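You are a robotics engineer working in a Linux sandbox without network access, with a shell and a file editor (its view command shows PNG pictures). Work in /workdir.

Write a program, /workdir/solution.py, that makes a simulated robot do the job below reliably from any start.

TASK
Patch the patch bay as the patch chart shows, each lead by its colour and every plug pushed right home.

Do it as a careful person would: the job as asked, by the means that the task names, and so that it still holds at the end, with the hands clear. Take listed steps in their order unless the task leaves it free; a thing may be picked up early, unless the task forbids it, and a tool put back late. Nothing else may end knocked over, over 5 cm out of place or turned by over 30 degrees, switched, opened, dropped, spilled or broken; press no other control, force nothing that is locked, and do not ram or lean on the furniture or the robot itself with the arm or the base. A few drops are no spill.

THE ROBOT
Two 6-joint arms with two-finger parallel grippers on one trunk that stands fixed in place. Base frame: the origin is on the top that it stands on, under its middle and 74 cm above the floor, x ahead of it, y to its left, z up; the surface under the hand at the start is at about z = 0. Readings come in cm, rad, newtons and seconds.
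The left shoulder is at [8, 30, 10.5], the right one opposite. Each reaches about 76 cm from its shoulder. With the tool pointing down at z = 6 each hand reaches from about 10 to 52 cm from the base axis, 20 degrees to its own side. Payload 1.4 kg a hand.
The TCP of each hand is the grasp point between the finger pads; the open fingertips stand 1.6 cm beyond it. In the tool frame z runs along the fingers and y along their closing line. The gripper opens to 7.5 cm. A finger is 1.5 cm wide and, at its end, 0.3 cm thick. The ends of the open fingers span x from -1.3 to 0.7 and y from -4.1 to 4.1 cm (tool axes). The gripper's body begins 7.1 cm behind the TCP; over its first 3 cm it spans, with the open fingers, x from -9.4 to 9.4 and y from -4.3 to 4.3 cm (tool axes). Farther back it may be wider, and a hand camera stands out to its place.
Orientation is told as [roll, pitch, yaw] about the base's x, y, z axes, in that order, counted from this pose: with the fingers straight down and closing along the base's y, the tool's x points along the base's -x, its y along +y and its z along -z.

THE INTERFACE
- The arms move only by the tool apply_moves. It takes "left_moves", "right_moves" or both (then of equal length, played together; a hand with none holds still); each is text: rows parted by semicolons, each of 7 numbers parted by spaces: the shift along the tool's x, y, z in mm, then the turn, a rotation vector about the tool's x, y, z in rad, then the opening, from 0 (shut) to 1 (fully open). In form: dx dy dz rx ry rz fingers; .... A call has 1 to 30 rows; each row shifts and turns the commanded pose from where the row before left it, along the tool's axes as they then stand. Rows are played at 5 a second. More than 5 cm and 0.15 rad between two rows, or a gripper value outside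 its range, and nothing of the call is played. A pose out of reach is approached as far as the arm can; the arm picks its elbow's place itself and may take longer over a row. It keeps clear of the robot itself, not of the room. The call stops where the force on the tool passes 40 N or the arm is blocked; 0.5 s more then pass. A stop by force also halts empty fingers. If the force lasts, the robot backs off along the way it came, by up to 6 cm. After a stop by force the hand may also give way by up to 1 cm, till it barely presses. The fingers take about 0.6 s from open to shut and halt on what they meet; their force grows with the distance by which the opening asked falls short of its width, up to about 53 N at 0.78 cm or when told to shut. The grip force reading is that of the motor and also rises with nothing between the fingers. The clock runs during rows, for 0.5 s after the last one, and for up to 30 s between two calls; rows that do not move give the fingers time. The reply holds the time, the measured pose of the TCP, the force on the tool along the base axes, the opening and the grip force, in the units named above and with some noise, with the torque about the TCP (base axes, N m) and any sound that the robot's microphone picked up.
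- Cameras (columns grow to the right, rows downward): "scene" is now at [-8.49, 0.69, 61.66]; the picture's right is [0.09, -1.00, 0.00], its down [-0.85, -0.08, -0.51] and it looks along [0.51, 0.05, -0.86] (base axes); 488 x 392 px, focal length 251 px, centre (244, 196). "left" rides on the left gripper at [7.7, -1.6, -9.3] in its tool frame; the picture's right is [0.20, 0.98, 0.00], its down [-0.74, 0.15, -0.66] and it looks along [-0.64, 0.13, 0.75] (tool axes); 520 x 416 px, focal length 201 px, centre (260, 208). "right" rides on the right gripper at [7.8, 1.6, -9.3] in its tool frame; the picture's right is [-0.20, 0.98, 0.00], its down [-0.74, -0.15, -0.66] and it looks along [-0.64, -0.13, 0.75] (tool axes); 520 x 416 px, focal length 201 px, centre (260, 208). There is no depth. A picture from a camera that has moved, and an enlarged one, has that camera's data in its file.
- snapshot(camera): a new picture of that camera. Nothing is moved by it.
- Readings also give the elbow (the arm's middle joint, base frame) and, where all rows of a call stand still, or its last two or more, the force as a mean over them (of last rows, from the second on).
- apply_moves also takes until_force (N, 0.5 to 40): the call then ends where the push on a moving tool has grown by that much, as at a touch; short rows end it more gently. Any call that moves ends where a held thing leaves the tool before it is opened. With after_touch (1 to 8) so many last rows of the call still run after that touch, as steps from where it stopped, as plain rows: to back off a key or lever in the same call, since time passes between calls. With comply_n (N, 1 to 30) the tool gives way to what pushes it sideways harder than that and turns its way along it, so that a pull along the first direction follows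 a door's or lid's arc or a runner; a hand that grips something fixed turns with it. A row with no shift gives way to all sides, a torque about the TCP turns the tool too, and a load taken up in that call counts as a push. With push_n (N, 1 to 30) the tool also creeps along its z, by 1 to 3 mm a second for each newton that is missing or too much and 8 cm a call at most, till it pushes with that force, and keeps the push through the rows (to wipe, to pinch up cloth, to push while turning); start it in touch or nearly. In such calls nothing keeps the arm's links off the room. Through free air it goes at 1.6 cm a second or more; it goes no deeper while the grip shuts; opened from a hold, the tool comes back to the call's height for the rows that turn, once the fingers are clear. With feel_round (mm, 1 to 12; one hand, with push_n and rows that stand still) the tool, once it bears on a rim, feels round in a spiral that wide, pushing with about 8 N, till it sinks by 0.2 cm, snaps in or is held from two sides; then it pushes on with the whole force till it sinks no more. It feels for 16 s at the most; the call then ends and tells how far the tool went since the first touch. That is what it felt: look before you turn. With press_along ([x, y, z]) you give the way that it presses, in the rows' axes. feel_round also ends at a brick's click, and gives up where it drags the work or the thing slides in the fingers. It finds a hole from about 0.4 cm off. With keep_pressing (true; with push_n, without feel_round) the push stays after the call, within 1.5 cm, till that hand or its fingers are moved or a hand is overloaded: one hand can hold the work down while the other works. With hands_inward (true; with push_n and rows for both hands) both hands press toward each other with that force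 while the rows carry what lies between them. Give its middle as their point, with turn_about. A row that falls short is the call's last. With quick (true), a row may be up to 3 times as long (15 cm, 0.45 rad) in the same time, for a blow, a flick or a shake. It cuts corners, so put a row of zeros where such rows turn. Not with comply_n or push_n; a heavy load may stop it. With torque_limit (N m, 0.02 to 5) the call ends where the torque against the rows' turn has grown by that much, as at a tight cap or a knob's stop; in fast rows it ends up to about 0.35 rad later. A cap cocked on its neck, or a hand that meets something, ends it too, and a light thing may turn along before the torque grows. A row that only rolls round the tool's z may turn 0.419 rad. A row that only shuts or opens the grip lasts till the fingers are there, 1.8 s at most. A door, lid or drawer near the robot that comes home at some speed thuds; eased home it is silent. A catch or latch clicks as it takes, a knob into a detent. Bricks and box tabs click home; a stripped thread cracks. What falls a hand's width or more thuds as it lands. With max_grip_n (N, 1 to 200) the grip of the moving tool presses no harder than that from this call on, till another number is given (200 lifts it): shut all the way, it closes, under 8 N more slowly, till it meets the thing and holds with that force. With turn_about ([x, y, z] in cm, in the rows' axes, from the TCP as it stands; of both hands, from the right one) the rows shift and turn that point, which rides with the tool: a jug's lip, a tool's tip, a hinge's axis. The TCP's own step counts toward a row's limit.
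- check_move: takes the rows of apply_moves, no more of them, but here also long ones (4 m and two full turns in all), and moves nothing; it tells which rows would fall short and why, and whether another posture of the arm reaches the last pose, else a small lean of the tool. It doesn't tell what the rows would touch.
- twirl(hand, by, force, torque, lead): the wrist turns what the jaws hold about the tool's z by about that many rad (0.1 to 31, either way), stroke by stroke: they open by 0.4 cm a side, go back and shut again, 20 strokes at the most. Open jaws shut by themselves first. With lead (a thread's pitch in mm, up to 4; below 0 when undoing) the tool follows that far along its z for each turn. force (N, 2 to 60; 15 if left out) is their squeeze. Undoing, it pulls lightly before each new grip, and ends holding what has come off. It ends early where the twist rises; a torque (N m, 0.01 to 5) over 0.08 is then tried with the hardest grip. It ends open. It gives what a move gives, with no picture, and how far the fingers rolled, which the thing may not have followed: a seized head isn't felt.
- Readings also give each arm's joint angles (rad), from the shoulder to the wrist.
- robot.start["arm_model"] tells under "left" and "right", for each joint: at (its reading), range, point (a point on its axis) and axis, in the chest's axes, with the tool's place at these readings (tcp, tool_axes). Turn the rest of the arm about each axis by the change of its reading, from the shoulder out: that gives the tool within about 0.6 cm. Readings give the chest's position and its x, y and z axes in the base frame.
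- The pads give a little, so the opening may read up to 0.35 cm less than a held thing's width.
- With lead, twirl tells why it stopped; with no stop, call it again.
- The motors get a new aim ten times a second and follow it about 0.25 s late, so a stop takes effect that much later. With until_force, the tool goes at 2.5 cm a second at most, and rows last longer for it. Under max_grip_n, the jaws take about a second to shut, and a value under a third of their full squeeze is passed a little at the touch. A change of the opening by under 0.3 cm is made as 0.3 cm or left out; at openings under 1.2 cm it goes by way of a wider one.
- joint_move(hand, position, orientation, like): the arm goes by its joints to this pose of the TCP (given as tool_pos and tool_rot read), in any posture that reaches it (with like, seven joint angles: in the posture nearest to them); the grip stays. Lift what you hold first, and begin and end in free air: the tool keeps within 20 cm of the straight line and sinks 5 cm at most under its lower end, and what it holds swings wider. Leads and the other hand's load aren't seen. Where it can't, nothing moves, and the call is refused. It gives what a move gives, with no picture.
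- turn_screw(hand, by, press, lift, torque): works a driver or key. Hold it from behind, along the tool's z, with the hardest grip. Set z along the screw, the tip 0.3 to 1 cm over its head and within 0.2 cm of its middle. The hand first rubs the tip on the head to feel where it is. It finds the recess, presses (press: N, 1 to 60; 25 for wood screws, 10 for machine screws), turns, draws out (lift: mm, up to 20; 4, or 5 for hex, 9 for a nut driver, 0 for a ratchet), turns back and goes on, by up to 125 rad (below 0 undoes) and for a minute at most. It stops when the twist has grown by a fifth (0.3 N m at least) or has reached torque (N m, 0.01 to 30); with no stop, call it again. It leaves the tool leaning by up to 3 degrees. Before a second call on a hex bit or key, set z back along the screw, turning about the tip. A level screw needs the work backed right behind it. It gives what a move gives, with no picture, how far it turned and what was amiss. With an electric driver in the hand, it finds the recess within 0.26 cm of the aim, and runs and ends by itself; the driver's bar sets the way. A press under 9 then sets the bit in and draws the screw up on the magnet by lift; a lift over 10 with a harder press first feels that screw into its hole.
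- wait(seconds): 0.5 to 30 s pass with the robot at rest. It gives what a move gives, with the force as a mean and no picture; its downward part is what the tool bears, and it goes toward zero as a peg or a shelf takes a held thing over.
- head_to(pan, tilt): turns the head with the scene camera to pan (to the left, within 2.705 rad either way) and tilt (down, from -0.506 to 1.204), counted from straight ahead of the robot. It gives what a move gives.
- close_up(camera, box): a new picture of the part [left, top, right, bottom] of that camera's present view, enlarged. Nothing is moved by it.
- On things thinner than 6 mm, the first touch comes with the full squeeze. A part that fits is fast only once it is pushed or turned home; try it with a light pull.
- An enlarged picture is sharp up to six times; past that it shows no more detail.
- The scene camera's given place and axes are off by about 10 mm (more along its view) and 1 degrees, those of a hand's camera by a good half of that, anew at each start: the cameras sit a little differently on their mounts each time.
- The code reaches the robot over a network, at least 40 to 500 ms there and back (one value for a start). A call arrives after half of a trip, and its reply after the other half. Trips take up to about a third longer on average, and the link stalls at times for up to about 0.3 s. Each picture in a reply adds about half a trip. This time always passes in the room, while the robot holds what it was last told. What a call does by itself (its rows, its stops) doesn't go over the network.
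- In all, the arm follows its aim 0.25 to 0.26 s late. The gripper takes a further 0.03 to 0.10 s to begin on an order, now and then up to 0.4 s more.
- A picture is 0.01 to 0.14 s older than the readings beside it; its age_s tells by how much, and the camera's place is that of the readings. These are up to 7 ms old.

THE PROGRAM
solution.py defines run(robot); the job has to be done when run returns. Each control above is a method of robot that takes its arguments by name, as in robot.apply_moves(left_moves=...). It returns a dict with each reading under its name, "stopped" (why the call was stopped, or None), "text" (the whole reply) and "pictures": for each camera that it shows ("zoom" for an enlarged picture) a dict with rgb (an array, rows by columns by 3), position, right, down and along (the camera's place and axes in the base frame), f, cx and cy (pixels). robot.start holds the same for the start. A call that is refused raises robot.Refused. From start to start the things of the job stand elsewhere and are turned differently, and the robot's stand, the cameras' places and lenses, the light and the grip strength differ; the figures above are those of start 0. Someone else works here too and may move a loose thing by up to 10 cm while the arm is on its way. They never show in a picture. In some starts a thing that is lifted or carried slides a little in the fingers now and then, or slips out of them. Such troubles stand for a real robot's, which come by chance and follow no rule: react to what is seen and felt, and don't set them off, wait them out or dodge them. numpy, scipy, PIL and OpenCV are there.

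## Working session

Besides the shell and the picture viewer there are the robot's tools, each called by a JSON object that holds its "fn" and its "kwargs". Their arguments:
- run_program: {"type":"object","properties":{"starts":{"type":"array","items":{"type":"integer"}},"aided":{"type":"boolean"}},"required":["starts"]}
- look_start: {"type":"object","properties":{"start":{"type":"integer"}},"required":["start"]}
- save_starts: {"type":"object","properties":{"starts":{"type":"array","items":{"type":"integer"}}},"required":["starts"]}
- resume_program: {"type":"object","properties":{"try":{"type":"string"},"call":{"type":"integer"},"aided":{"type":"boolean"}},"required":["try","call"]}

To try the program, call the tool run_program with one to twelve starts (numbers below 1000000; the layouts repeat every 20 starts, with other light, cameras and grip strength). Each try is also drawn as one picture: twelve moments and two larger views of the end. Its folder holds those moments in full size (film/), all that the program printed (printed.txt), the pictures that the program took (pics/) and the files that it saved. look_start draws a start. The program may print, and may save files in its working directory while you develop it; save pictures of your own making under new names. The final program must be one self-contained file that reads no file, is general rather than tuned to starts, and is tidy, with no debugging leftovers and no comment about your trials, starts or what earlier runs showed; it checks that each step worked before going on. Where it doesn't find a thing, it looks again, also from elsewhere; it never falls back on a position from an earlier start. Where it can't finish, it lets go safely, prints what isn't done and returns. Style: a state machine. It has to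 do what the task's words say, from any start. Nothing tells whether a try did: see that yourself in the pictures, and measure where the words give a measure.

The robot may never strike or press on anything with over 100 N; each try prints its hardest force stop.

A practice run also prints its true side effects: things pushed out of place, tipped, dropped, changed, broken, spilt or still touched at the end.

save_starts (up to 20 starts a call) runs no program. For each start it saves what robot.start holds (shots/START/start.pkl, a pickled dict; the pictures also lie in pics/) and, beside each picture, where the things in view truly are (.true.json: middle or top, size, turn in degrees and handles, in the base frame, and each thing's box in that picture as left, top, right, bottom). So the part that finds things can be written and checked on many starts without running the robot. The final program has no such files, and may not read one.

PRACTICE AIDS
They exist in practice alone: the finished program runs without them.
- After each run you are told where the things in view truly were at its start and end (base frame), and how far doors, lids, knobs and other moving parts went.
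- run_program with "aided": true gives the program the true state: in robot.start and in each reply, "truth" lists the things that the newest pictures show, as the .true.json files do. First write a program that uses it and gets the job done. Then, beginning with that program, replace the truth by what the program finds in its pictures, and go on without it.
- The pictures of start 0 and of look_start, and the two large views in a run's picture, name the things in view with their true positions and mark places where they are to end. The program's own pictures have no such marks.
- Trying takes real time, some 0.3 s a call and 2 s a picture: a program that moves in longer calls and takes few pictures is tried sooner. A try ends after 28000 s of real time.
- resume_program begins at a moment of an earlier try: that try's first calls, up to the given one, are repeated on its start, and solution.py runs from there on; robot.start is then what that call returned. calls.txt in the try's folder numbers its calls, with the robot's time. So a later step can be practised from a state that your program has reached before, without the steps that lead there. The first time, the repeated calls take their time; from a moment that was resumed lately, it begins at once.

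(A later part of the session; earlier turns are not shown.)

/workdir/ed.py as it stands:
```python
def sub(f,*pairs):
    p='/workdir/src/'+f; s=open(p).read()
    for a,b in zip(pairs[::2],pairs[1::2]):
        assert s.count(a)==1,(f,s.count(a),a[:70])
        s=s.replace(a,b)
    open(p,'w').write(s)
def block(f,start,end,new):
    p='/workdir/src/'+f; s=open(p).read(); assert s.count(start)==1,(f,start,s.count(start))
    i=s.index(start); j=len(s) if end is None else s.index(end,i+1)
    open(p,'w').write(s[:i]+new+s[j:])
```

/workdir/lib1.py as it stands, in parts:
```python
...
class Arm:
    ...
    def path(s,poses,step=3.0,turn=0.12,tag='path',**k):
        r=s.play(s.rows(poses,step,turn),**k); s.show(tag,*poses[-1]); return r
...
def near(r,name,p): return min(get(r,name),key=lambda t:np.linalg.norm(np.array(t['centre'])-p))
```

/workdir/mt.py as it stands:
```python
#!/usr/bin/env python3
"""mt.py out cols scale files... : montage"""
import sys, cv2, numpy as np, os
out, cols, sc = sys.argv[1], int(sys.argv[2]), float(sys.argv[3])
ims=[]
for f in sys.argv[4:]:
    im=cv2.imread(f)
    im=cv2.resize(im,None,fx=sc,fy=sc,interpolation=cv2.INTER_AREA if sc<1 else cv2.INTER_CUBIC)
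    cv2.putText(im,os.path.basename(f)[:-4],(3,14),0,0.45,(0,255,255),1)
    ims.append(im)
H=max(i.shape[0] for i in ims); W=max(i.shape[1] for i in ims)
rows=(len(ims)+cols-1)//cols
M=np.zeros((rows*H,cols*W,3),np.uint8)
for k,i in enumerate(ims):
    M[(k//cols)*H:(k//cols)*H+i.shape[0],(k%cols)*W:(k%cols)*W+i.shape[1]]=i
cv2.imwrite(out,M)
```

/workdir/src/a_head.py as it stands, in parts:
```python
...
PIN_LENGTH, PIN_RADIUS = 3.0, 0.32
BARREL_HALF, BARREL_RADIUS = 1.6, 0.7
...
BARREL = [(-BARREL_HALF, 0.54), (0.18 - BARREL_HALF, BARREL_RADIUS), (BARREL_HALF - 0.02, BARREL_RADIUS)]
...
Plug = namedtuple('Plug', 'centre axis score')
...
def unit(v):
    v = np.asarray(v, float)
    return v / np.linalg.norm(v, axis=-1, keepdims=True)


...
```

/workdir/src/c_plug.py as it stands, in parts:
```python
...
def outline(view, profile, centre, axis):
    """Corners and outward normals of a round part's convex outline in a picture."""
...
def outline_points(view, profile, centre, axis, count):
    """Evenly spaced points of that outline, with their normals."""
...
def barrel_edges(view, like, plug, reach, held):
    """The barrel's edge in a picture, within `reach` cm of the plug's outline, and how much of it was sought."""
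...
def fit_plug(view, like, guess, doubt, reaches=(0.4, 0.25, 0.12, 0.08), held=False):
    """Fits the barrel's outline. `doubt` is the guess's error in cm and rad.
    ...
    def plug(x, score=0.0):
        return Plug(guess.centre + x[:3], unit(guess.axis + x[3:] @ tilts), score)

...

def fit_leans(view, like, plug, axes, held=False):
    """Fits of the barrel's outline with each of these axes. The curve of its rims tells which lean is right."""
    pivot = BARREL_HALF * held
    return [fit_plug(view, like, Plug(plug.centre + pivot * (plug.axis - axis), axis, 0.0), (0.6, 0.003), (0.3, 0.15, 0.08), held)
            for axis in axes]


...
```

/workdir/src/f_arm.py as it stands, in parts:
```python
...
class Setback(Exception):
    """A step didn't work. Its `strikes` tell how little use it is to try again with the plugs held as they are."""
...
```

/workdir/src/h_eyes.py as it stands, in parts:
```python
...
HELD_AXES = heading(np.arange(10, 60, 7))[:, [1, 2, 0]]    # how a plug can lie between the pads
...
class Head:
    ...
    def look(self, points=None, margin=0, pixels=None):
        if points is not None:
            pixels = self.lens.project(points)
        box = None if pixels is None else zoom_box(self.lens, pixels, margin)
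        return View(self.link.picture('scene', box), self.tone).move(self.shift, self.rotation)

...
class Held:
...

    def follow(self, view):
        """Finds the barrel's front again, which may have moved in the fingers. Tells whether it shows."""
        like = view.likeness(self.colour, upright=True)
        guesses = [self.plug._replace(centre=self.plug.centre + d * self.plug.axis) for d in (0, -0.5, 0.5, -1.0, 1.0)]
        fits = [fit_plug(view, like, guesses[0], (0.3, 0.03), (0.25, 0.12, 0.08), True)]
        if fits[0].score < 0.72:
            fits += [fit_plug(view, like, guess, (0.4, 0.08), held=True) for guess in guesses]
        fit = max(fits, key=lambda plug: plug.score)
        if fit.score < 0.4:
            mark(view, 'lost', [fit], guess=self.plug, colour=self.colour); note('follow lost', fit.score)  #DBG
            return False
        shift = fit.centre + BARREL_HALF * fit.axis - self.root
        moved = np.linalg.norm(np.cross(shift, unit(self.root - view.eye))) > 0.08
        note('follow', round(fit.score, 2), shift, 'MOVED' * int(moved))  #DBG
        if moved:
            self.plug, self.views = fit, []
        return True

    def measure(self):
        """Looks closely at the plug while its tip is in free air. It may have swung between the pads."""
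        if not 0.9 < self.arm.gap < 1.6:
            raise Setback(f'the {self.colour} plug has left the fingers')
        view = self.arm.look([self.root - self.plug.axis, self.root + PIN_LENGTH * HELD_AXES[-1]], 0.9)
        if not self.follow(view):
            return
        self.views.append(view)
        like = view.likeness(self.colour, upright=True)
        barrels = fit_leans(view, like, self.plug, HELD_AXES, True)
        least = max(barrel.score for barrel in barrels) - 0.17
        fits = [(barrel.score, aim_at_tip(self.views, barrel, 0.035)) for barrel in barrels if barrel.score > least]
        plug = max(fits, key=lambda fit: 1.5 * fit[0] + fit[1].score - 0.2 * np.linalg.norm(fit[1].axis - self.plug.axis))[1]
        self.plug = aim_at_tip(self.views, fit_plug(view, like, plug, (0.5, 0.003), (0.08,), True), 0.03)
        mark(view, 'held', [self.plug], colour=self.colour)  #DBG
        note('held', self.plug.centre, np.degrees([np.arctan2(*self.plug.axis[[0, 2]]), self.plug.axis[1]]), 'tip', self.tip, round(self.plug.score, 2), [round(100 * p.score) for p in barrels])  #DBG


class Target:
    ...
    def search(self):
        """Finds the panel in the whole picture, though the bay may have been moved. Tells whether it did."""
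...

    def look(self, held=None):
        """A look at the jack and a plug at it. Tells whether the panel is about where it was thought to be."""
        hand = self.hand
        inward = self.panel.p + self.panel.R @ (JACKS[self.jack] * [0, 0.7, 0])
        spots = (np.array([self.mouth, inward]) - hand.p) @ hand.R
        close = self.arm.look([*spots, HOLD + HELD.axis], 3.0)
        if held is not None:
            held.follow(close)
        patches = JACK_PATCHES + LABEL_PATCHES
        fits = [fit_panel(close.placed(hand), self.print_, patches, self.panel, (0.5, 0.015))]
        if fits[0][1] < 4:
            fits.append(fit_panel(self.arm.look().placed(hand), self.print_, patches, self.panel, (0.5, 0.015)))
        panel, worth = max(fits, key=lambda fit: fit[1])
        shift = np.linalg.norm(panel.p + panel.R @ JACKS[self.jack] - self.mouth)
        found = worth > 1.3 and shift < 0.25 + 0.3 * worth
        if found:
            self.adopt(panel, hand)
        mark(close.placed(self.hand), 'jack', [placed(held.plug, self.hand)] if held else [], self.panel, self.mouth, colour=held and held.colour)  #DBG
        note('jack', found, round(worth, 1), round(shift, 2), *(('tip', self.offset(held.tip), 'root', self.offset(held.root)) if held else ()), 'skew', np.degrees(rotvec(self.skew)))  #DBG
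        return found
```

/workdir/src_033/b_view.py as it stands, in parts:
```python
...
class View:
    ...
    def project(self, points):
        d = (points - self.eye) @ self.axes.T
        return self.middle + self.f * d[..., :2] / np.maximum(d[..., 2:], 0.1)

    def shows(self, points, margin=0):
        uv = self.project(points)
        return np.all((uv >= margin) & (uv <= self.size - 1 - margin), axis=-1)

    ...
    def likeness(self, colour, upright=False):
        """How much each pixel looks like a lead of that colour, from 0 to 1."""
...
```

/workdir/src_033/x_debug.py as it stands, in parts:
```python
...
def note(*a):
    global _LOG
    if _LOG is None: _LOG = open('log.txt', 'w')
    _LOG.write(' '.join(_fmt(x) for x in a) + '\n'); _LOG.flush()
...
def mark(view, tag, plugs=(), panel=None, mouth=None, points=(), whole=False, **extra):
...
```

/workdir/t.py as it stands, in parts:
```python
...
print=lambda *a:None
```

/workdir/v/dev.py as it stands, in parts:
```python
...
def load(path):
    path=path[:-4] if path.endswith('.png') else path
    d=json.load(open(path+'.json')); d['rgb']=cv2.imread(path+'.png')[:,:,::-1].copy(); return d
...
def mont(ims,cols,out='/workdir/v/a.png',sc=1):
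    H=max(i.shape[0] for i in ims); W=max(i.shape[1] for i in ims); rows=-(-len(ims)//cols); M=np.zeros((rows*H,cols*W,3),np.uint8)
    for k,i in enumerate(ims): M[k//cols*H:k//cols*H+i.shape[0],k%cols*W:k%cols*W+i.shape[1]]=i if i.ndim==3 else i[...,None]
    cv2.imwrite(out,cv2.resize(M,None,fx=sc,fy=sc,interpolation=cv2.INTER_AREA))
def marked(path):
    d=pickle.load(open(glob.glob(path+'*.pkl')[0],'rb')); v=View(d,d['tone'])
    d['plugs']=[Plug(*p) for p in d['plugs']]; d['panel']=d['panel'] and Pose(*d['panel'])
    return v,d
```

View /workdir/v/a.png

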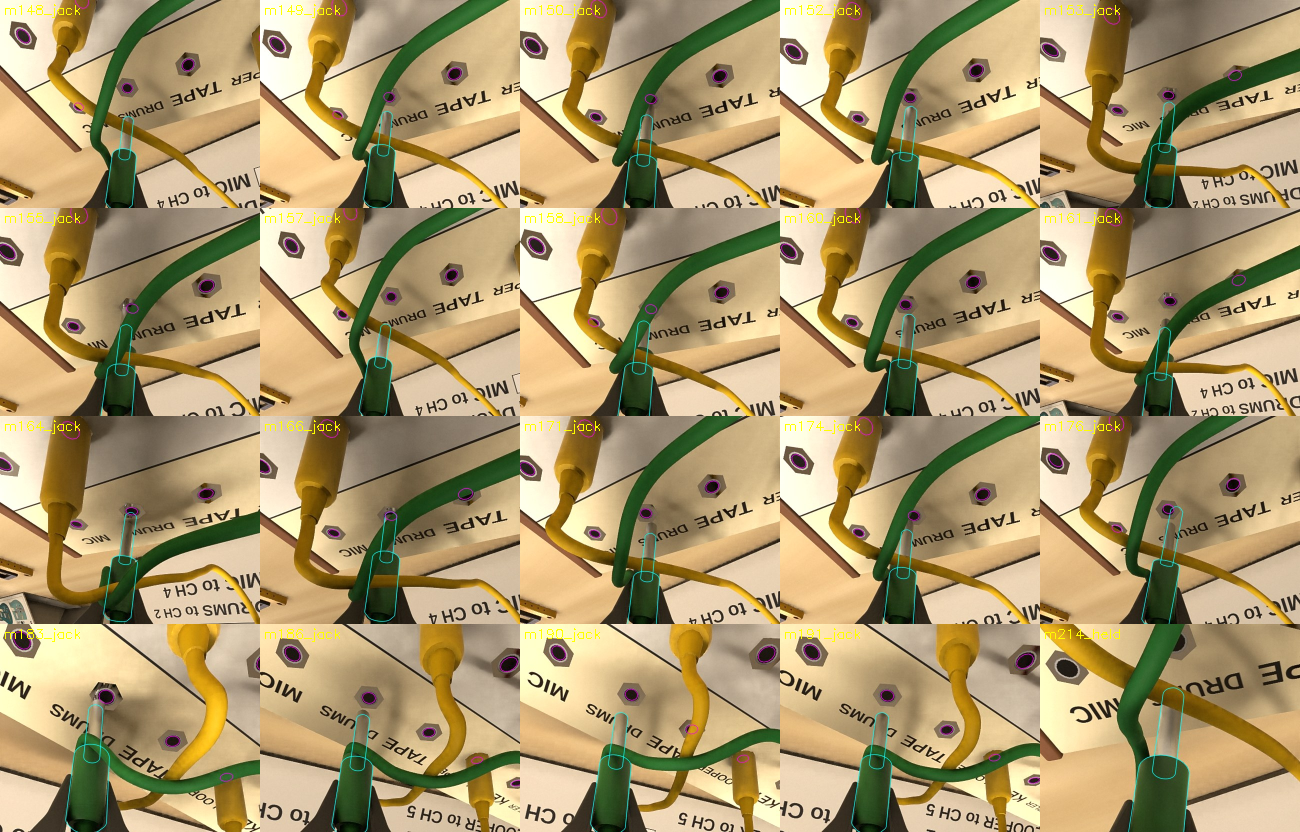

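```bash
cd /workdir && cat src/x_debug.py; cat v/dev.py; sed -n 1,200p src/b_view.py | sed -n '/^class View/,/def likeness/p'; sed -n '/def look/,/^    def [a-z_]*(self/p' src/f_arm.py
```

```text
import os, pickle
np.set_printoptions(precision=2, suppress=True, linewidth=250)
_LOG = None
_N = [0]
def _fmt(x):
    if isinstance(x, (float, np.floating)): return '%.2f' % x
    if isinstance(x, (tuple, list)): return '(' + ' '.join(_fmt(y) for y in x) + ')'
    return str(x)
def note(*a):
    global _LOG
    if _LOG is None: _LOG = open('log.txt', 'w')
    _LOG.write(' '.join(_fmt(x) for x in a) + '\n'); _LOG.flush()
def note_move(arm, r):
    ex = [l[:160] for l in r['text'].split('\n') if not l.startswith(('clock', 'left_', 'right_', 'chest', 'head', 'left joints', 'right joints'))]
    note('  mv', '%.1f' % r['clock'], arm.hand[0], arm.pose.p, 'lag', arm.aim.p - arm.pose.p, 'F', np.round(r[arm.hand + '_force']).astype(int), 'gap', arm.gap, *ex)
def mark(view, tag, plugs=(), panel=None, mouth=None, points=(), whole=False, **extra):
    im = np.clip(view.rgb[:, :, ::-1] * 1.35, 0, 255).astype(np.uint8).copy(); col = (255, 255, 0)
    ip = lambda p: tuple(int(np.clip(round(x * 16), -1e6, 1e6)) for x in p)
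    for p in plugs:
        for pr in (BARREL, PIN):
            c, _ = outline(view, pr, p.centre, p.axis); cv2.polylines(im, [np.round(c * 16).astype(np.int32)], True, col, 1, cv2.LINE_AA, 4)
    if panel is not None:
        for j in JACKS.reshape(-1, 3):
            c = view.project(panel.p + (j + 0.33 * heading(np.arange(0, 360, 30))) @ panel.R.T)
            cv2.polylines(im, [np.round(np.clip(c, -9999, 9999) * 16).astype(np.int32)], True, (255, 0, 255), 1, cv2.LINE_AA, 4)
    for p in points: cv2.circle(im, ip(p), 40, col, 1, cv2.LINE_AA, 4)
    _N[0] += 1
    plain = lambda x: [plain(y) for y in x] if isinstance(x, (list, tuple)) else x
    pickle.dump(dict(rgb=view.rgb.astype(np.uint8), position=view.eye, right=view.axes[0], down=view.axes[1], along=view.axes[2], f=view.f, cx=view.middle[0] + 0.5, cy=view.middle[1] + 0.5,
                     tone=log_colours(view.rgb[:9, :9])[2, 2] - view.logs[2, 2], plugs=plain(plugs), panel=plain(panel), **{k: plain(v) for k, v in extra.items()}), open('m%03d_%s.pkl' % (_N[0], tag), 'wb'))
    cv2.imwrite('m%03d_%s.jpg' % (_N[0], tag), im, [cv2.IMWRITE_JPEG_QUALITY, 88]); note('  pic', _N[0], tag)
import glob,json,sys,time,pickle,os
for f in sorted(glob.glob('/workdir/src/[a-y]_*.py')): exec(compile(open(f).read(),f,'exec'))
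np.set_printoptions(precision=2,suppress=True,linewidth=200)
def load(path):
    path=path[:-4] if path.endswith('.png') else path
    d=json.load(open(path+'.json')); d['rgb']=cv2.imread(path+'.png')[:,:,::-1].copy(); return d
def bgr(v,g=1.0): return np.clip(v.rgb[:,:,::-1]*g,0,255).astype(np.uint8).copy()
def ip(p): return tuple(int(round(x*16)) for x in p)
def draw(im,v,p,col=(255,255,0),txt=True):
    for pr in (BARREL,PIN):
        c,_=outline(v,pr,p.centre,p.axis); cv2.polylines(im,[np.round(c*16).astype(np.int32)],True,col,1,cv2.LINE_AA,4)
    if txt: cv2.putText(im,'%.2f'%p.score,tuple(int(x) for x in v.project(p.centre)+8),0,0.4,col,1)
def mont(ims,cols,out='/workdir/v/a.png',sc=1):
    H=max(i.shape[0] for i in ims); W=max(i.shape[1] for i in ims); rows=-(-len(ims)//cols); M=np.zeros((rows*H,cols*W,3),np.uint8)
    for k,i in enumerate(ims): M[k//cols*H:k//cols*H+i.shape[0],k%cols*W:k%cols*W+i.shape[1]]=i if i.ndim==3 else i[...,None]
    cv2.imwrite(out,cv2.resize(M,None,fx=sc,fy=sc,interpolation=cv2.INTER_AREA))
def marked(path):
    d=pickle.load(open(glob.glob(path+'*.pkl')[0],'rb')); v=View(d,d['tone'])
    d['plugs']=[Plug(*p) for p in d['plugs']]; d['panel']=d['panel'] and Pose(*d['panel'])
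    return v,d
class View:
    """A picture and its camera."""

    def __init__(self, picture, tone=0.0):
        self.rgb = np.asarray(picture['rgb'], np.float32)
        self.eye = np.array(picture['position'], float)
        self.axes = np.array([picture['right'], picture['down'], picture['along']], float)
        self.f = picture['f']
        self.middle = np.array([picture['cx'], picture['cy']]) - 0.5
        self.size = np.array(self.rgb.shape[1::-1])
        self.logs = (log_colours(self.rgb) - tone).astype(np.float32)
        self.grey = self.logs.mean(axis=2)

    def move(self, shift, rotation=np.eye(3), about=None):
        """Corrects the camera's pose."""
        about = self.eye if about is None else about
        self.eye = about + rotation @ (self.eye - about) + shift
        self.axes = self.axes @ rotation.T
        return self

    def within(self, pose):
        """The same view, told in the axes of a pose."""
        return copy.copy(self).move(-pose.p).move(0, pose.R.T, np.zeros(3))

    def placed(self, pose):
        """A view that is told in a pose's axes, in the base frame."""
        return copy.copy(self).move(pose.p, pose.R, np.zeros(3))

    def project(self, points):
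        d = (points - self.eye) @ self.axes.T
        return self.middle + self.f * d[..., :2] / np.maximum(d[..., 2:], 0.1)

    def shows(self, points, margin=0):
        uv = self.project(points)
        return np.all((uv >= margin) & (uv <= self.size - 1 - margin), axis=-1)

    def rays(self, uv):
        xy = (np.asarray(uv, float) - self.middle) / self.f
        return unit(xy @ self.axes[:2] + self.axes[2])

    def on_plane(self, uv, point, normal=UP):
        rays = self.rays(uv)
        return self.eye + rays * ((point - self.eye) @ normal / (rays @ normal))[..., None]

    def likeness(self, colour, upright=False):
    def look(self, points=None, margin=0.0):
        """A view in the tool's axes; enlarged around these points of it, with a margin in cm, if any."""
        box = None
        if points is not None:
            points = np.atleast_2d(points) - self.mount
            scale = self.lens.f / np.linalg.norm(points[0] - self.lens.eye)
            box = zoom_box(self.lens, self.lens.project(points), margin * scale)
        view = View(self.link.picture(self.hand, box), self.tone)
        view.eye, view.axes = self.lens.eye + self.mount, self.lens.axes
        return view

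    def rows(self, aims):
```

```bash
cd /workdir && cat src/a_head.py
```

```text
"""Patches a patch bay as its chart shows.

One hand, the giver, picks a lying plug by its pin and stands it up. The other, the taker, takes it by
the barrel, finds the jack with its own camera and rocks the plug in under a firm push until it snaps
home. Meanwhile the giver holds the lead's second plug, so that it can't swing out of reach.
Lengths are in cm, in the robot's base frame unless a name says otherwise.
"""
import copy
import enum
import functools
import itertools
import re
from collections import Counter, namedtuple

import cv2
import numpy as np
from scipy.optimize import least_squares
from scipy.spatial.transform import Rotation

UP = np.array([0.0, 0.0, 1.0])

# A plug: a pin, then a barrel. It is told by the barrel's middle and the direction of the pin.
PIN_LENGTH, PIN_RADIUS = 3.0, 0.32
BARREL_HALF, BARREL_RADIUS = 1.6, 0.7
TIP = BARREL_HALF + PIN_LENGTH
# Their profiles, as (place along the axis, radius).
BARREL = [(-BARREL_HALF, 0.54), (0.18 - BARREL_HALF, BARREL_RADIUS), (BARREL_HALF - 0.02, BARREL_RADIUS)]
PIN = [(BARREL_HALF, PIN_RADIUS), (TIP - 0.14, PIN_RADIUS), (TIP, 0.2)]
Plug = namedtuple('Plug', 'centre axis score')

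# The bay, in its own axes: x to the back, y to the left, z up, from the middle of the panel.
PANEL_Z = 5.8
BAY_HALF = np.array([6.7, 13.8])
JACKS = np.array([[[x, 10.0 - 4.0 * column, 0.0] for column in range(6)] for x in (2.5, -2.5)])
Pose = namedtuple('Pose', 'p R')


def unit(v):
    v = np.asarray(v, float)
    return v / np.linalg.norm(v, axis=-1, keepdims=True)


def turn(rotvec):
    return Rotation.from_rotvec(rotvec).as_matrix()


def rotvec(matrix):
    return Rotation.from_matrix(matrix).as_rotvec()


def turn_onto(a, b):
    """The smallest rotation that takes the unit vector a to b."""
    w = np.cross(a, b)
    return turn(w * np.arctan2(np.linalg.norm(w), a @ b) / max(np.linalg.norm(w), 1e-9))


def heading(degrees):
    a = np.radians(degrees)
    return np.stack([np.cos(a), np.sin(a), 0 * a], -1)


def bearing(v):
    return float(np.degrees(np.arctan2(v[1], v[0])))


def about_z(degrees):
    return turn(np.radians(degrees) * UP)


def flat_distance(a, b):
    return float(np.hypot(a[0] - b[0], a[1] - b[1]))


def rear(plug):
    return plug.centre - BARREL_HALF * plug.axis


def ramp(x, low, high):
    return np.clip((x - low) / (high - low), 0, 1)
```

```bash
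cd /workdir && cat > v/t42.py <<'E'
exec(open('/workdir/v/dev.py').read())
import re
def events(runs):
    out=[]
    for run in runs:
        state=None; prev=None; fol=None; F=None; hand=None
        for line in open(run+'/log.txt'):
            w=line.split()
            if line.startswith('====='):
                state=w[1]
                if state in('TAKE','REVISIT'): prev=None
            elif line.startswith('  mv'): 
                m=re.search(r'F \[(.*?)\] gap (\S+)',line); gap=float(m.group(2))
                if gap>1.0 and gap<1.6: hand=w[2]
                if gap>2 and state in('REGRIP','RELEASE'): prev=None
            elif line.startswith('follow'): fol=line
            elif line.startswith('  pic') and w[2] in('held','jack'):
                n=int(w[1]); d=pickle.load(open(f'{run}/m{n:03d}_{w[2]}.pkl','rb'))
                if not d['plugs']: continue
                A=np.array([d['right'],d['down'],d['along']]); c,a,s=d['plugs'][0]
                p=Plug(A@(c-d['position']),A@a,s)
                if prev is not None and fol: out.append(dict(run=run,n=n,tag=w[2],state=state,prev=prev,now=p,colour=d['colour'],fol=fol.strip(),hand=hand))
                prev=p
                if state=='REGRIP': prev=None
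    return out
def camview(e):
    v,d=marked(f"{e['run']}/m{e['n']:03d}_{e['tag']}"); v.eye=np.zeros(3); v.axes=np.eye(3); return v
def root(p): return p.centre+BARREL_HALF*p.axis
def jump(a,b): return np.linalg.norm(np.cross(root(a)-root(b),unit(root(a))))
RUNS=sorted(glob.glob('/workdir/runs/03[6-9]_*')+glob.glob('/workdir/runs/04*_*'))
RUNS=[r for r in RUNS if os.path.exists(r+'/log.txt')]
if __name__=='__main__':
    E=events(RUNS); pickle.dump([{**e,'prev':tuple(e['prev']),'now':tuple(e['now'])} for e in E],open('/workdir/v/ev.pkl','wb'))
    print(len(E),Counter((e['state'],e['tag']) for e in E))
    print(Counter((e['state'],e['tag']) for e in E if jump(e['prev'],e['now'])>0.08))
    for st in('AIM','ENTER','PRESS'):
        s=[float(e['fol'].split()[1]) for e in E if e['state']==st and 'lost' not in e['fol'] and 'MOVED' not in e['fol']]
        m=[float(e['fol'].split()[1]) for e in E if e['state']==st and 'MOVED' in e['fol']]
        print(st,np.histogram(s,np.arange(0.4,1.01,0.1))[0],np.histogram(m,np.arange(0.4,1.01,0.1))[0])
E
python v/t42.py
```

```text
1694 Counter({('ENTER', 'jack'): 906, ('AIM', 'held'): 316, ('PRESS', 'jack'): 302, ('ENTER', 'held'): 170})
Counter({('PRESS', 'jack'): 118, ('ENTER', 'jack'): 52, ('ENTER', 'held'): 50, ('AIM', 'held'): 6})
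AIM [  0   0   1  17  65 189] [0 0 0 2 2 2]
ENTER [  9  22  49 207 263 373] [11 22 28 14  5 16]
PRESS [ 3  7 22 29 49 52] [10 16 13 21 33 19]
```

```bash
cd /workdir && cat > v/t43.py <<'E'
__name__='x'; exec(open('/workdir/v/t42.py').read())
E=pickle.load(open('/workdir/v/ev.pkl','rb'))
for e in E: e['prev'],e['now']=Plug(*e['prev']),Plug(*e['now'])
def tile(e,i,plugs=None,S=160,txt=''):
    v=camview(e); c=v.project(root(e['prev'])); sc=v.f/np.linalg.norm(root(e['prev'])); k=S/(4.2*sc)
    M=np.array([[k,0,S/2-k*c[0]],[0,k,S/2-k*c[1]]]); im=cv2.warpAffine(bgr(v,1.5),M,(S,S),flags=cv2.INTER_AREA)
    for p,col in zip(plugs or (e['prev'],e['now']),((255,0,255),(255,255,0),(0,255,255))):
        cs,_=outline(v,BARREL,p.centre,p.axis); cs=cs@M[:,:2].T+M[:,2]
        q=v.project(root(p))@M[:,:2].T+M[:,2]
        for a,b in zip(cs,np.roll(cs,-1,0)):
            if a[1]<q[1]+6 and b[1]<q[1]+6: cv2.line(im,ip(a),ip(b),col,1,cv2.LINE_AA,4)
    cv2.putText(im,f"{i} {e['run'][-3:]}#{e['n']} {txt or e['fol'].split()[1]}",(1,10),0,0.38,(0,0,0),2); cv2.putText(im,f"{i} {e['run'][-3:]}#{e['n']} {txt or e['fol'].split()[1]}",(1,10),0,0.38,(255,255,255),1)
    return im
if sys.argv[0].endswith('t43.py'):
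    sel=[(i,e) for i,e in enumerate(E) if e['state'] in sys.argv[1].split(',') and jump(e['prev'],e['now'])>0.08]
    a=int(sys.argv[2]); mont([tile(e,i) for i,e in sel[a:a+56]],8)
E
rm -f v/a.png; python v/t43.py AIM,ENTER 0
```

```text
(no output)
```

View /workdir/v/a.png

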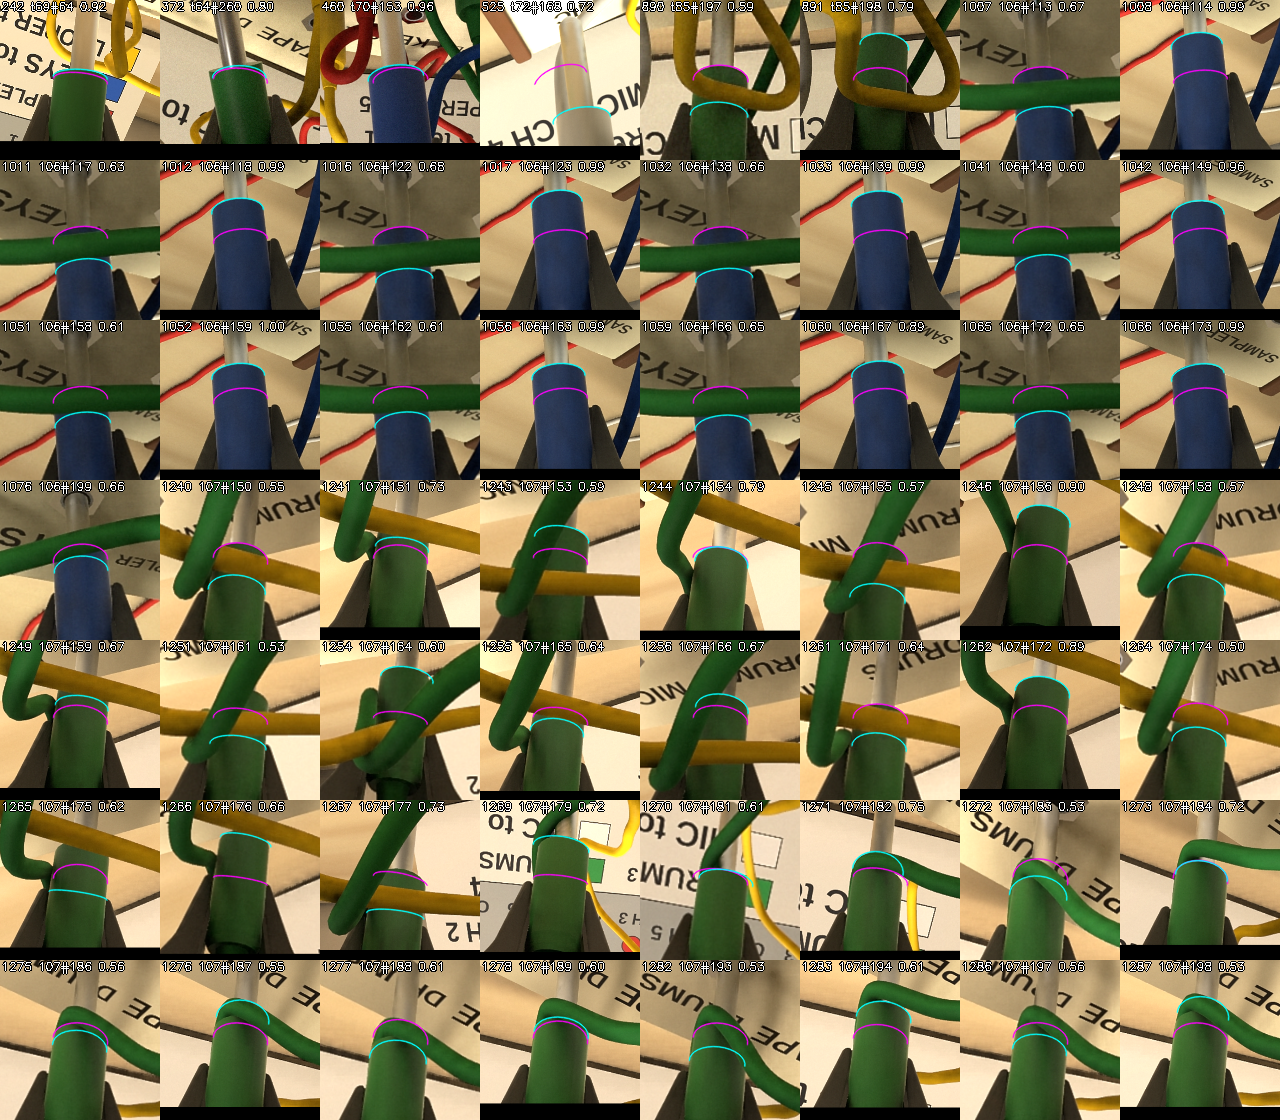

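```bash
cd /workdir && rm -f v/a.png v/b.png; python v/t43.py AIM,ENTER 56; cp v/a.png v/b.png; python v/t43.py PRESS 56
```

```text
(no output)
```

View /workdir/v/b.png

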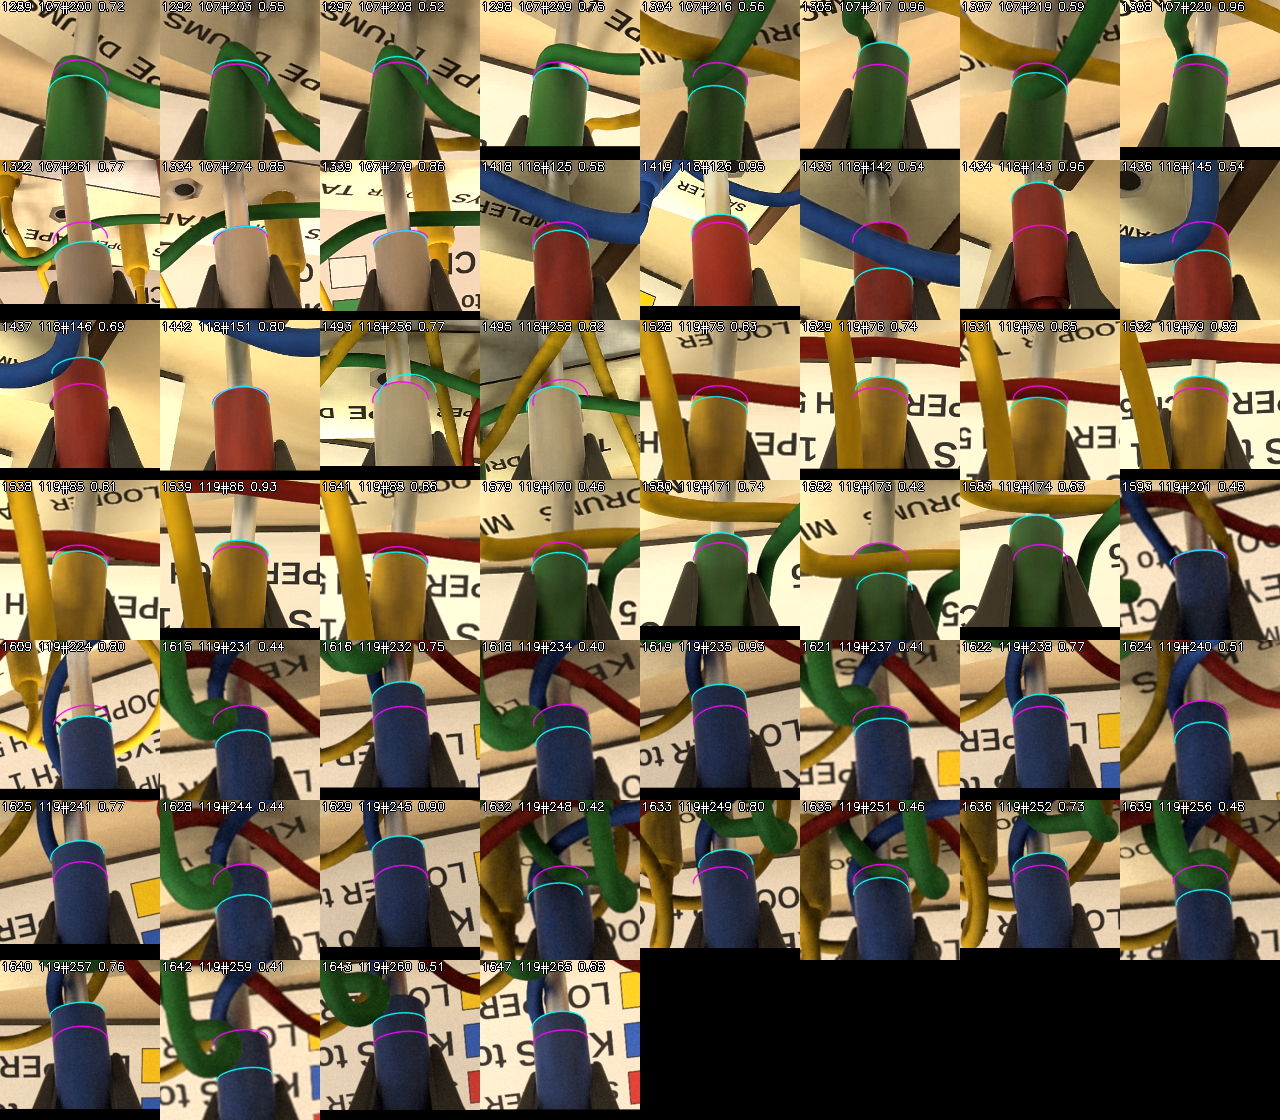

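View /workdir/v/a.png

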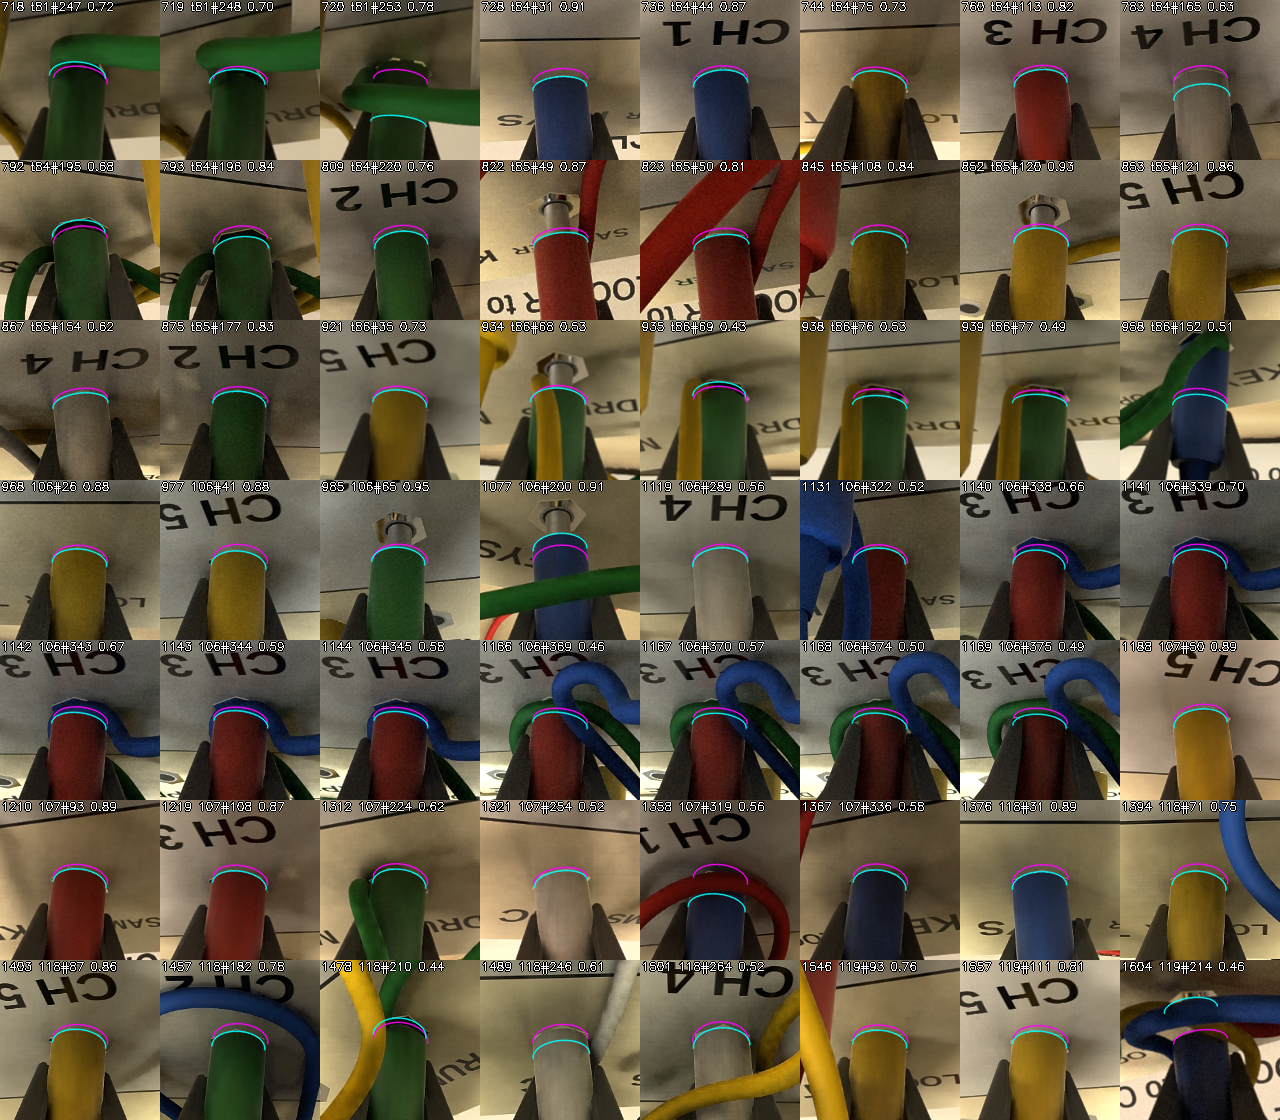

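```bash
cd /workdir && cat > v/t44.py <<'E'
__name__='x'; exec(open('/workdir/v/t43.py').read())
from multiprocessing import Pool
def rim_support(view, like, plug):
    points, normals = outline_points(view, BARREL, plug.centre, plug.axis, 260)
    ahead = unit(view.project(plug.centre + BARREL_HALF * plug.axis) - view.project(plug.centre))
    rim = points[normals @ ahead > 0.3]
    edges,_ = barrel_edges(view, like, plug, 0.08, True)
    if not len(edges): return 0.
    scale = view.f / np.linalg.norm(plug.centre - view.eye)
    d=np.linalg.norm(rim[:,None]-edges[None],axis=2).min(axis=1)/scale
    return float(np.mean(np.exp(-(d/0.035)**2)))
# groups
G=[];last=None
for i,e in enumerate(E):
    if e['state']=='PRESS' or e['state'] not in('AIM','ENTER'): last=None; continue
    if last is None or e['run']!=last['run'] or e['colour']!=last['colour'] or e['n']-last['n']>3: G.append([])
    G[-1].append(i); last=e
for g in G:
    R=np.array([root(E[i]['now']) for i in g]); U=unit(R); m=np.median(U,0); k=g[np.argmin(np.linalg.norm(U-m,axis=1))]
    for i in g: E[i]['true']=E[k]['now']
def work(i):
    e=E[i]; v=camview(e); like=v.likeness(e['colour'],upright=True); t=e['true']
    guesses=[t._replace(centre=t.centre+d*t.axis) for d in (0,-0.5,0.5,-1,1)]
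    fits=[fit_plug(v,like,t,(0.3,0.03),(0.25,0.12,0.08),True)]+[fit_plug(v,like,g,(0.4,0.08),held=True) for g in guesses]
    return i,[(jump(f,t),f.score,rim_support(v,like,f),tuple(f)) for f in fits],rim_support(v,like,t)
if sys.argv[0].endswith('t44.py'):
    idx=[i for g in G for i in g if (E[i]['run'].split('/')[-1][:3]>='039') ]
    print(len(idx))
    with Pool(2) as P: res=P.map(work,idx,8)
    pickle.dump(res,open('/workdir/v/res44.pkl','wb'))
E
time OMP_NUM_THREADS=1 python v/t44.py; cat > v/t45.py <<'E'
exec(open('/workdir/v/t44.py').read())
res=pickle.load(open('/workdir/v/res44.pkl','rb')); B=np.arange(0,1.01,0.1)
for col in('white','yellow','red','green','blue'):
    r=[x for x in res if E[x[0]]['colour']==col]
    for k,name in((1,'score'),(2,'rim')):
        good=[max([f[k] for f in fs if f[0]<0.06],default=0) for i,fs,_ in r]; bad=[max([f[k] for f in fs if f[0]>0.12],default=0) for i,fs,_ in r]
        print(col,name,'good',np.histogram(good,B)[0],'bad',np.histogram(bad,B)[0])
E
python v/t45.py
```

```text
893Traceback (most recent call last):
  File "/workdir/v/t44.py", line 29, in <module>
    with Pool(2) as P: res=P.map(work,idx,8)
                           ~~~~~^^^^^^^^^^^^
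    return self._map_async(func, iterable, mapstar, chunksize).get()
           ~~~~~~~~~~~~~~~~~~~~~~~~~~~~~~~~~~~~~~~~~~~~~~~~~~~~~~~^^
    raise self._value
    put(task)
    ~~~^^^^^^
    self._send_bytes(_ForkingPickler.dumps(obj))
                     ~~~~~~~~~~~~~~~~~~~~~^^^^^
    cls(buf, protocol).dump(obj)
    ~~~~~~~~~~~~~~~~~~~~~~~^^^^^
_pickle.PicklingError: Can't pickle <function work at 0x7fe0b4e1e2a0>: import of module 'x' failed

real	0m0.482s
user	0m0.418s
sys	0m0.061s
Traceback (most recent call last):
  File "/workdir/v/t45.py", line 2, in <module>
    res=pickle.load(open('/workdir/v/res44.pkl','rb')); B=np.arange(0,1.01,0.1)
                    ~~~~^^^^^^^^^^^^^^^^^^^^^^^^^^^^^
FileNotFoundError: [Errno 2] No such file or directory: '/workdir/v/res44.pkl'
```

```bash
cd /workdir && sed -i "s/^__name__='x'; //" v/t43.py v/t44.py && sed -i "s/^if __name__=='__main__':/if sys.argv[0].endswith('t42.py'):/" v/t42.py && time OMP_NUM_THREADS=1 python v/t44.py && python v/t45.py
```

```text
893
white score good [ 0  0  0  0  0  3 10 36 66 33] bad [ 0  2  4 20 87 34  1  0  0  0]
white rim good [ 0  0  0  0  1  1 17 22 50 57] bad [ 0  8 40 41 44 14  1  0  0  0]
yellow score good [ 4  0  0  0  0  0  7 15 36 65] bad [ 7  0  8 16 33 48 12  3  0  0]
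yellow rim good [  4   0   0   0   0   0   1   3  19 100] bad [ 7 19 41 35 11 14  0  0  0  0]
red score good [  1   0   0   0   2   2   4   3  30 101] bad [19  0  3  8 41 66  6  0  0  0]
red rim good [  1   0   1   0   1   3   2   2  11 122] bad [20 13 31 38 34  6  1  0  0  0]
green score good [15  1  2  8  7 17 17 25 68 83] bad [ 9  8 31 25 63 77 26  4  0  0]
green rim good [ 17   0   1   5   2  18  15   7  26 152] bad [10 41 83 34 30 30 10  5  0  0]
blue score good [ 11   1   6   4   4   8   6  24  49 119] bad [10  2  9 29 80 82 16  3  1  0]
blue rim good [ 11   1   2   4   1   7   4   5  26 171] bad [13 65 68 49 16 16  5  0  0  0]
real	2m3.942s
user	4m0.859s
sys	0m4.167s
```

```bash
cd /workdir && cat > /tmp/e.py <<'E'
from ed import *
sub('c_plug.py','''def fit_leans(view''','''def rim_share(view, like, plug):
    """The share of a held barrel's front rim that a picture bears out. The edge of a cable across it gives little."""
    points, normals = outline_points(view, BARREL, plug.centre, plug.axis, 260)
    ahead = unit(view.project(plug.centre + BARREL_HALF * plug.axis) - view.project(plug.centre))
    edges = barrel_edges(view, like, plug, 0.08, True)[0]
    misses = np.linalg.norm(points[normals @ ahead > 0.3, None] - edges, axis=2).min(axis=1, initial=view.f)
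    return float(np.mean(np.exp(-(misses * np.linalg.norm(plug.centre - view.eye) / view.f / 0.035) ** 2)))


def fit_leans(view''')
block('h_eyes.py','    def follow(self, view):','''        self.views.append(view)''','''    def follow(self, view, creeping):
        """Finds the barrel's front again. Tells whether it shows.

        Where its rim is partly hidden the plug is taken to have stayed, or at most to have crept a little.
        """
        like = view.likeness(self.colour, upright=True)
        fit = near = fit_plug(view, like, self.plug, (0.3, 0.03), (0.25, 0.12, 0.08), True)
        share = rim_share(view, like, near)
        if share < CLEAR_RIM:
            guesses = [self.plug._replace(centre=self.plug.centre + d * self.plug.axis) for d in (0, -0.5, 0.5, -1.0, 1.0)]
            fits = [near] + [fit_plug(view, like, guess, (0.4, 0.08), held=True) for guess in guesses]
            share, fit = max(((rim_share(view, like, fit), fit) for fit in fits), key=lambda pair: pair[0])
        if share < CLEAR_RIM or fit.score < 0.6:
            if not creeping or near.score < 0.4 or self.jump(view, near) > 0.3:
                note('follow hidden', round(share, 2), round(near.score, 2))  #DBG
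                return False
            fit = near
        note('follow', round(share, 2), round(fit.score, 2), fit.centre + BARREL_HALF * fit.axis - self.root, 'MOVED' * (self.jump(view, fit) > 0.08))  #DBG
        if self.jump(view, fit) > 0.08:
            self.plug, self.views = fit, []
        return True

    def jump(self, view, plug):
        """How far another plug's root lies from this one's, across the line of sight."""
        return float(np.linalg.norm(np.cross(plug.centre + BARREL_HALF * plug.axis - self.root, unit(self.root - view.eye))))

    def measure(self):
        """Looks closely at the plug while its tip is in free air. It may have swung between the pads."""
        if not 0.9 < self.arm.gap < 1.6:
            raise Setback(f'the {self.colour} plug has left the fingers')
        view = self.arm.look([self.root - self.plug.axis, self.root + PIN_LENGTH * HELD_AXES[-1]], 0.9)
        if not self.follow(view, not self.views):
            mark(view, 'held', [self.plug], colour=self.colour)  #DBG
            return
''')
sub('h_eyes.py','''    def look(self, held=None):''','''    def look(self, held=None, pressed=False):''','held.follow(close)','held.follow(close, pressed)')
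E
cat ed.py; grep -n "HELD_AXES\|^HOLD\|^HELD" src/*.py | head; grep -n "target.look(" src/k_job.py
```

```text
def sub(f,*pairs):
    p='/workdir/src/'+f; s=open(p).read()
    for a,b in zip(pairs[::2],pairs[1::2]):
        assert s.count(a)==1,(f,s.count(a),a[:70])
        s=s.replace(a,b)
    open(p,'w').write(s)
def block(f,start,end,new):
    p='/workdir/src/'+f; s=open(p).read(); assert s.count(start)==1,(f,start,s.count(start))
    i=s.index(start); j=len(s) if end is None else s.index(end,i+1)
    open(p,'w').write(s[:i]+new+s[j:])
src/g_plan.py:5:HOLD = np.array([0.2, 0.0, 0.7])       # the barrel's middle in the hand that plugs it in
src/g_plan.py:6:HOLD_ANGLE = 30                        # between that hand's fingers and the plug, in degrees
src/g_plan.py:8:HELD = Plug(HOLD, np.array([np.sin(np.radians(HOLD_ANGLE)), 0, np.cos(np.radians(HOLD_ANGLE))]), 1.0)
src/h_eyes.py:6:HELD_AXES = heading(np.arange(10, 60, 7))[:, [1, 2, 0]]    # how a plug can lie between the pads
src/h_eyes.py:232:        view = self.arm.look([self.root - self.plug.axis, self.root + PIN_LENGTH * HELD_AXES[-1]], 0.9)
src/h_eyes.py:237:        barrels = fit_leans(view, like, self.plug, HELD_AXES, True)
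563:            if not target.look(held):
591:            target.look(held)
611:            target.look(held)
627:        self.target.look(self.held)
637:                target.look()
646:        target.look(held)
681:        self.target.look(self.held); note('released', round(self.target.depth(self.held.plug), 2))  #DBG
694:            if not self.target.look():
```

```bash
cd /workdir && awk '/===== AIM yellow/{c++} c==1' runs/040_start107/log.txt | cut -c1-150 | sed 's/stops so.*//' | head -56; rm -f v/a.png; cd runs/040_start107 && python ../../mt.py ../../v/a.png 4 0.62 m035_*.jpg m036_*.jpg m037_*.jpg m038_*.jpg m039_*.jpg m046_*.jpg m047_*.jpg m048_*.jpg
```

```text
===== AIM yellow None 235.60
wait [21.   16.98 12.  ] [ 0.21 -0.37 -0.91]
  mv 240.9 l [20.97 17.03 11.96] lag [ 0.03 -0.05  0.04] F [-1 -1  0] gap 0.47
  mv 240.9 r [25.83 -3.94 19.06] lag [ 0.23  0.15 -0.01] F [-1 -4 -3] gap 1.25
follow 0.91 [ 0.44  0.1  -0.79] 
  pic 30 held
held [ 0.43 -0.03  1.09] [24.02  0.09] tip [ 2.3  -0.02  5.3 ] 0.74 (70 82 92 87 69 64 58 42)
search 3 16.10 22.10 11.90 [-0.21 -1.39 -1.2 ] [ 0.3   3.92 -0.57]
  pic 31 panel
wait [22.86 15.4  12.  ] [ 0.21 -0.37 -0.91]
  mv 246.0 l [22.81 15.36 11.73] lag [0.05 0.04 0.27] F [ 0  0 -2] gap 0.47
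  mv 246.0 r [34.85 -5.43 18.41] lag [ 0.01  0.07 -0.43] F [-5 -4 -4] gap 1.25
follow 0.99 [-0.01 -0.    0.01] 
  pic 32 held
held [ 0.42 -0.03  1.1 ] [24.02  0.09] tip [ 2.29 -0.02  5.31] 0.63 (78 91 99 94 77 64 54 48)
===== ENTER yellow (1 4) 246.00
follow 0.98 [-0.03 -0.01  0.06] 
  pic 33 jack
jack True 11.60 0.29 tip [ 0.05 -0.22  7.14] root [ 0.05 -0.18 10.14] skew [-1.28 -3.77  0.03]
  mv 250.1 r [34.87 -5.14 13.77] lag [-0.12 -0.19 -0.09] F [6 5 3] gap 1.25
follow 0.72 [-0.11 -0.03  0.19] 
  pic 34 held
held [-0.12 -0.19  2.04] [27.84  1.39] tip [ 2.02 -0.08  6.11] 0.50 (60 67 70 72 63 58 55 43)
follow 0.68 [-0.43 -0.14  0.75] 
  pic 35 jack
jack True 8.00 0.10 tip [0.66 0.06 1.83] root [ 0.84 -0.02  4.82] skew [-1.43 -3.73  0.04]
  mv 255.3 r [33.74 -5.05 12.74] lag [-0.   -0.09  0.06] F [4 3 2] gap 1.25
follow 0.75 [ 0.2   0.09 -0.35] 
  pic 36 jack
jack True 8.70 0.14 tip [0.02 0.02 0.93] root [ 0.03 -0.    3.93] skew [-1.15 -3.62  0.03]
  mv 258.0 r [33.67 -5.04 11.1 ] lag [-0.03 -0.03 -0.99] F [3 3 6] gap 1.25
follow 0.82 [ 0.22  0.09 -0.37] 
  pic 37 jack
jack True 4.40 0.05 tip [ 0.02 -0.04 -0.69] root [ 0.02 -0.04  2.31] skew [-1.07 -3.8   0.03]
===== PRESS yellow (1 4) 258.00
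  mv 261.9 r [33.57 -5.15 10.88] lag [-2.38 -1.73 -4.63] F [-3 -2 15] gap 1.25
follow 0.82 [ 0.2   0.09 -0.35] 
  pic 38 jack
jack True 5.30 0.23 tip [ 0.1 -0.  -0.7] root [ 0.03 -0.05  2.3 ] skew [-0.74 -4.06  0.01]
press 14  0.00 0.68
  mv 265.5 r [33.5  -5.11 10.64] lag [-3.08 -2.35 -5.46] F [-3 -3 21] gap 1.25
follow 0.77 [ 0.19  0.08 -0.33] 
  pic 39 jack
jack True 5.30 0.26 tip [ 0.12  0.03 -0.69] root [ 0.04 -0.02  2.31] skew [-0.43 -4.32  0.  ]
press 18  0.00 0.67
===== PULL yellow (1 4) 265.50
  mv 267.6 r [33.65 -5.08 11.08] lag [-0.15 -0.03 -0.44] F [3 4 2] gap 1.25
  mv 269.5 r [33.48 -5.09 14.23] lag [ 0.13  0.13 -0.08] F [-3 -4 -2] gap 1.25
  mv 270.4 r [33.44 -5.05 14.25] lag [ 0.04 -0.04 -0.02] F [2 1 1] gap 1.25
SETBACK PULL the yellow plug doesn't go home
===== RECOVER yellow (1 4) 270.40
  mv 271.4 l [22.82 15.33 11.83] lag [-0.02 -0.02  0.01] F [ 0 -1  1] gap 0.47
  mv 272.3 r [33.43 -5.01 14.25] lag [ 0.01 -0.04 -0.01] F [1 2 1] gap 1.25
```

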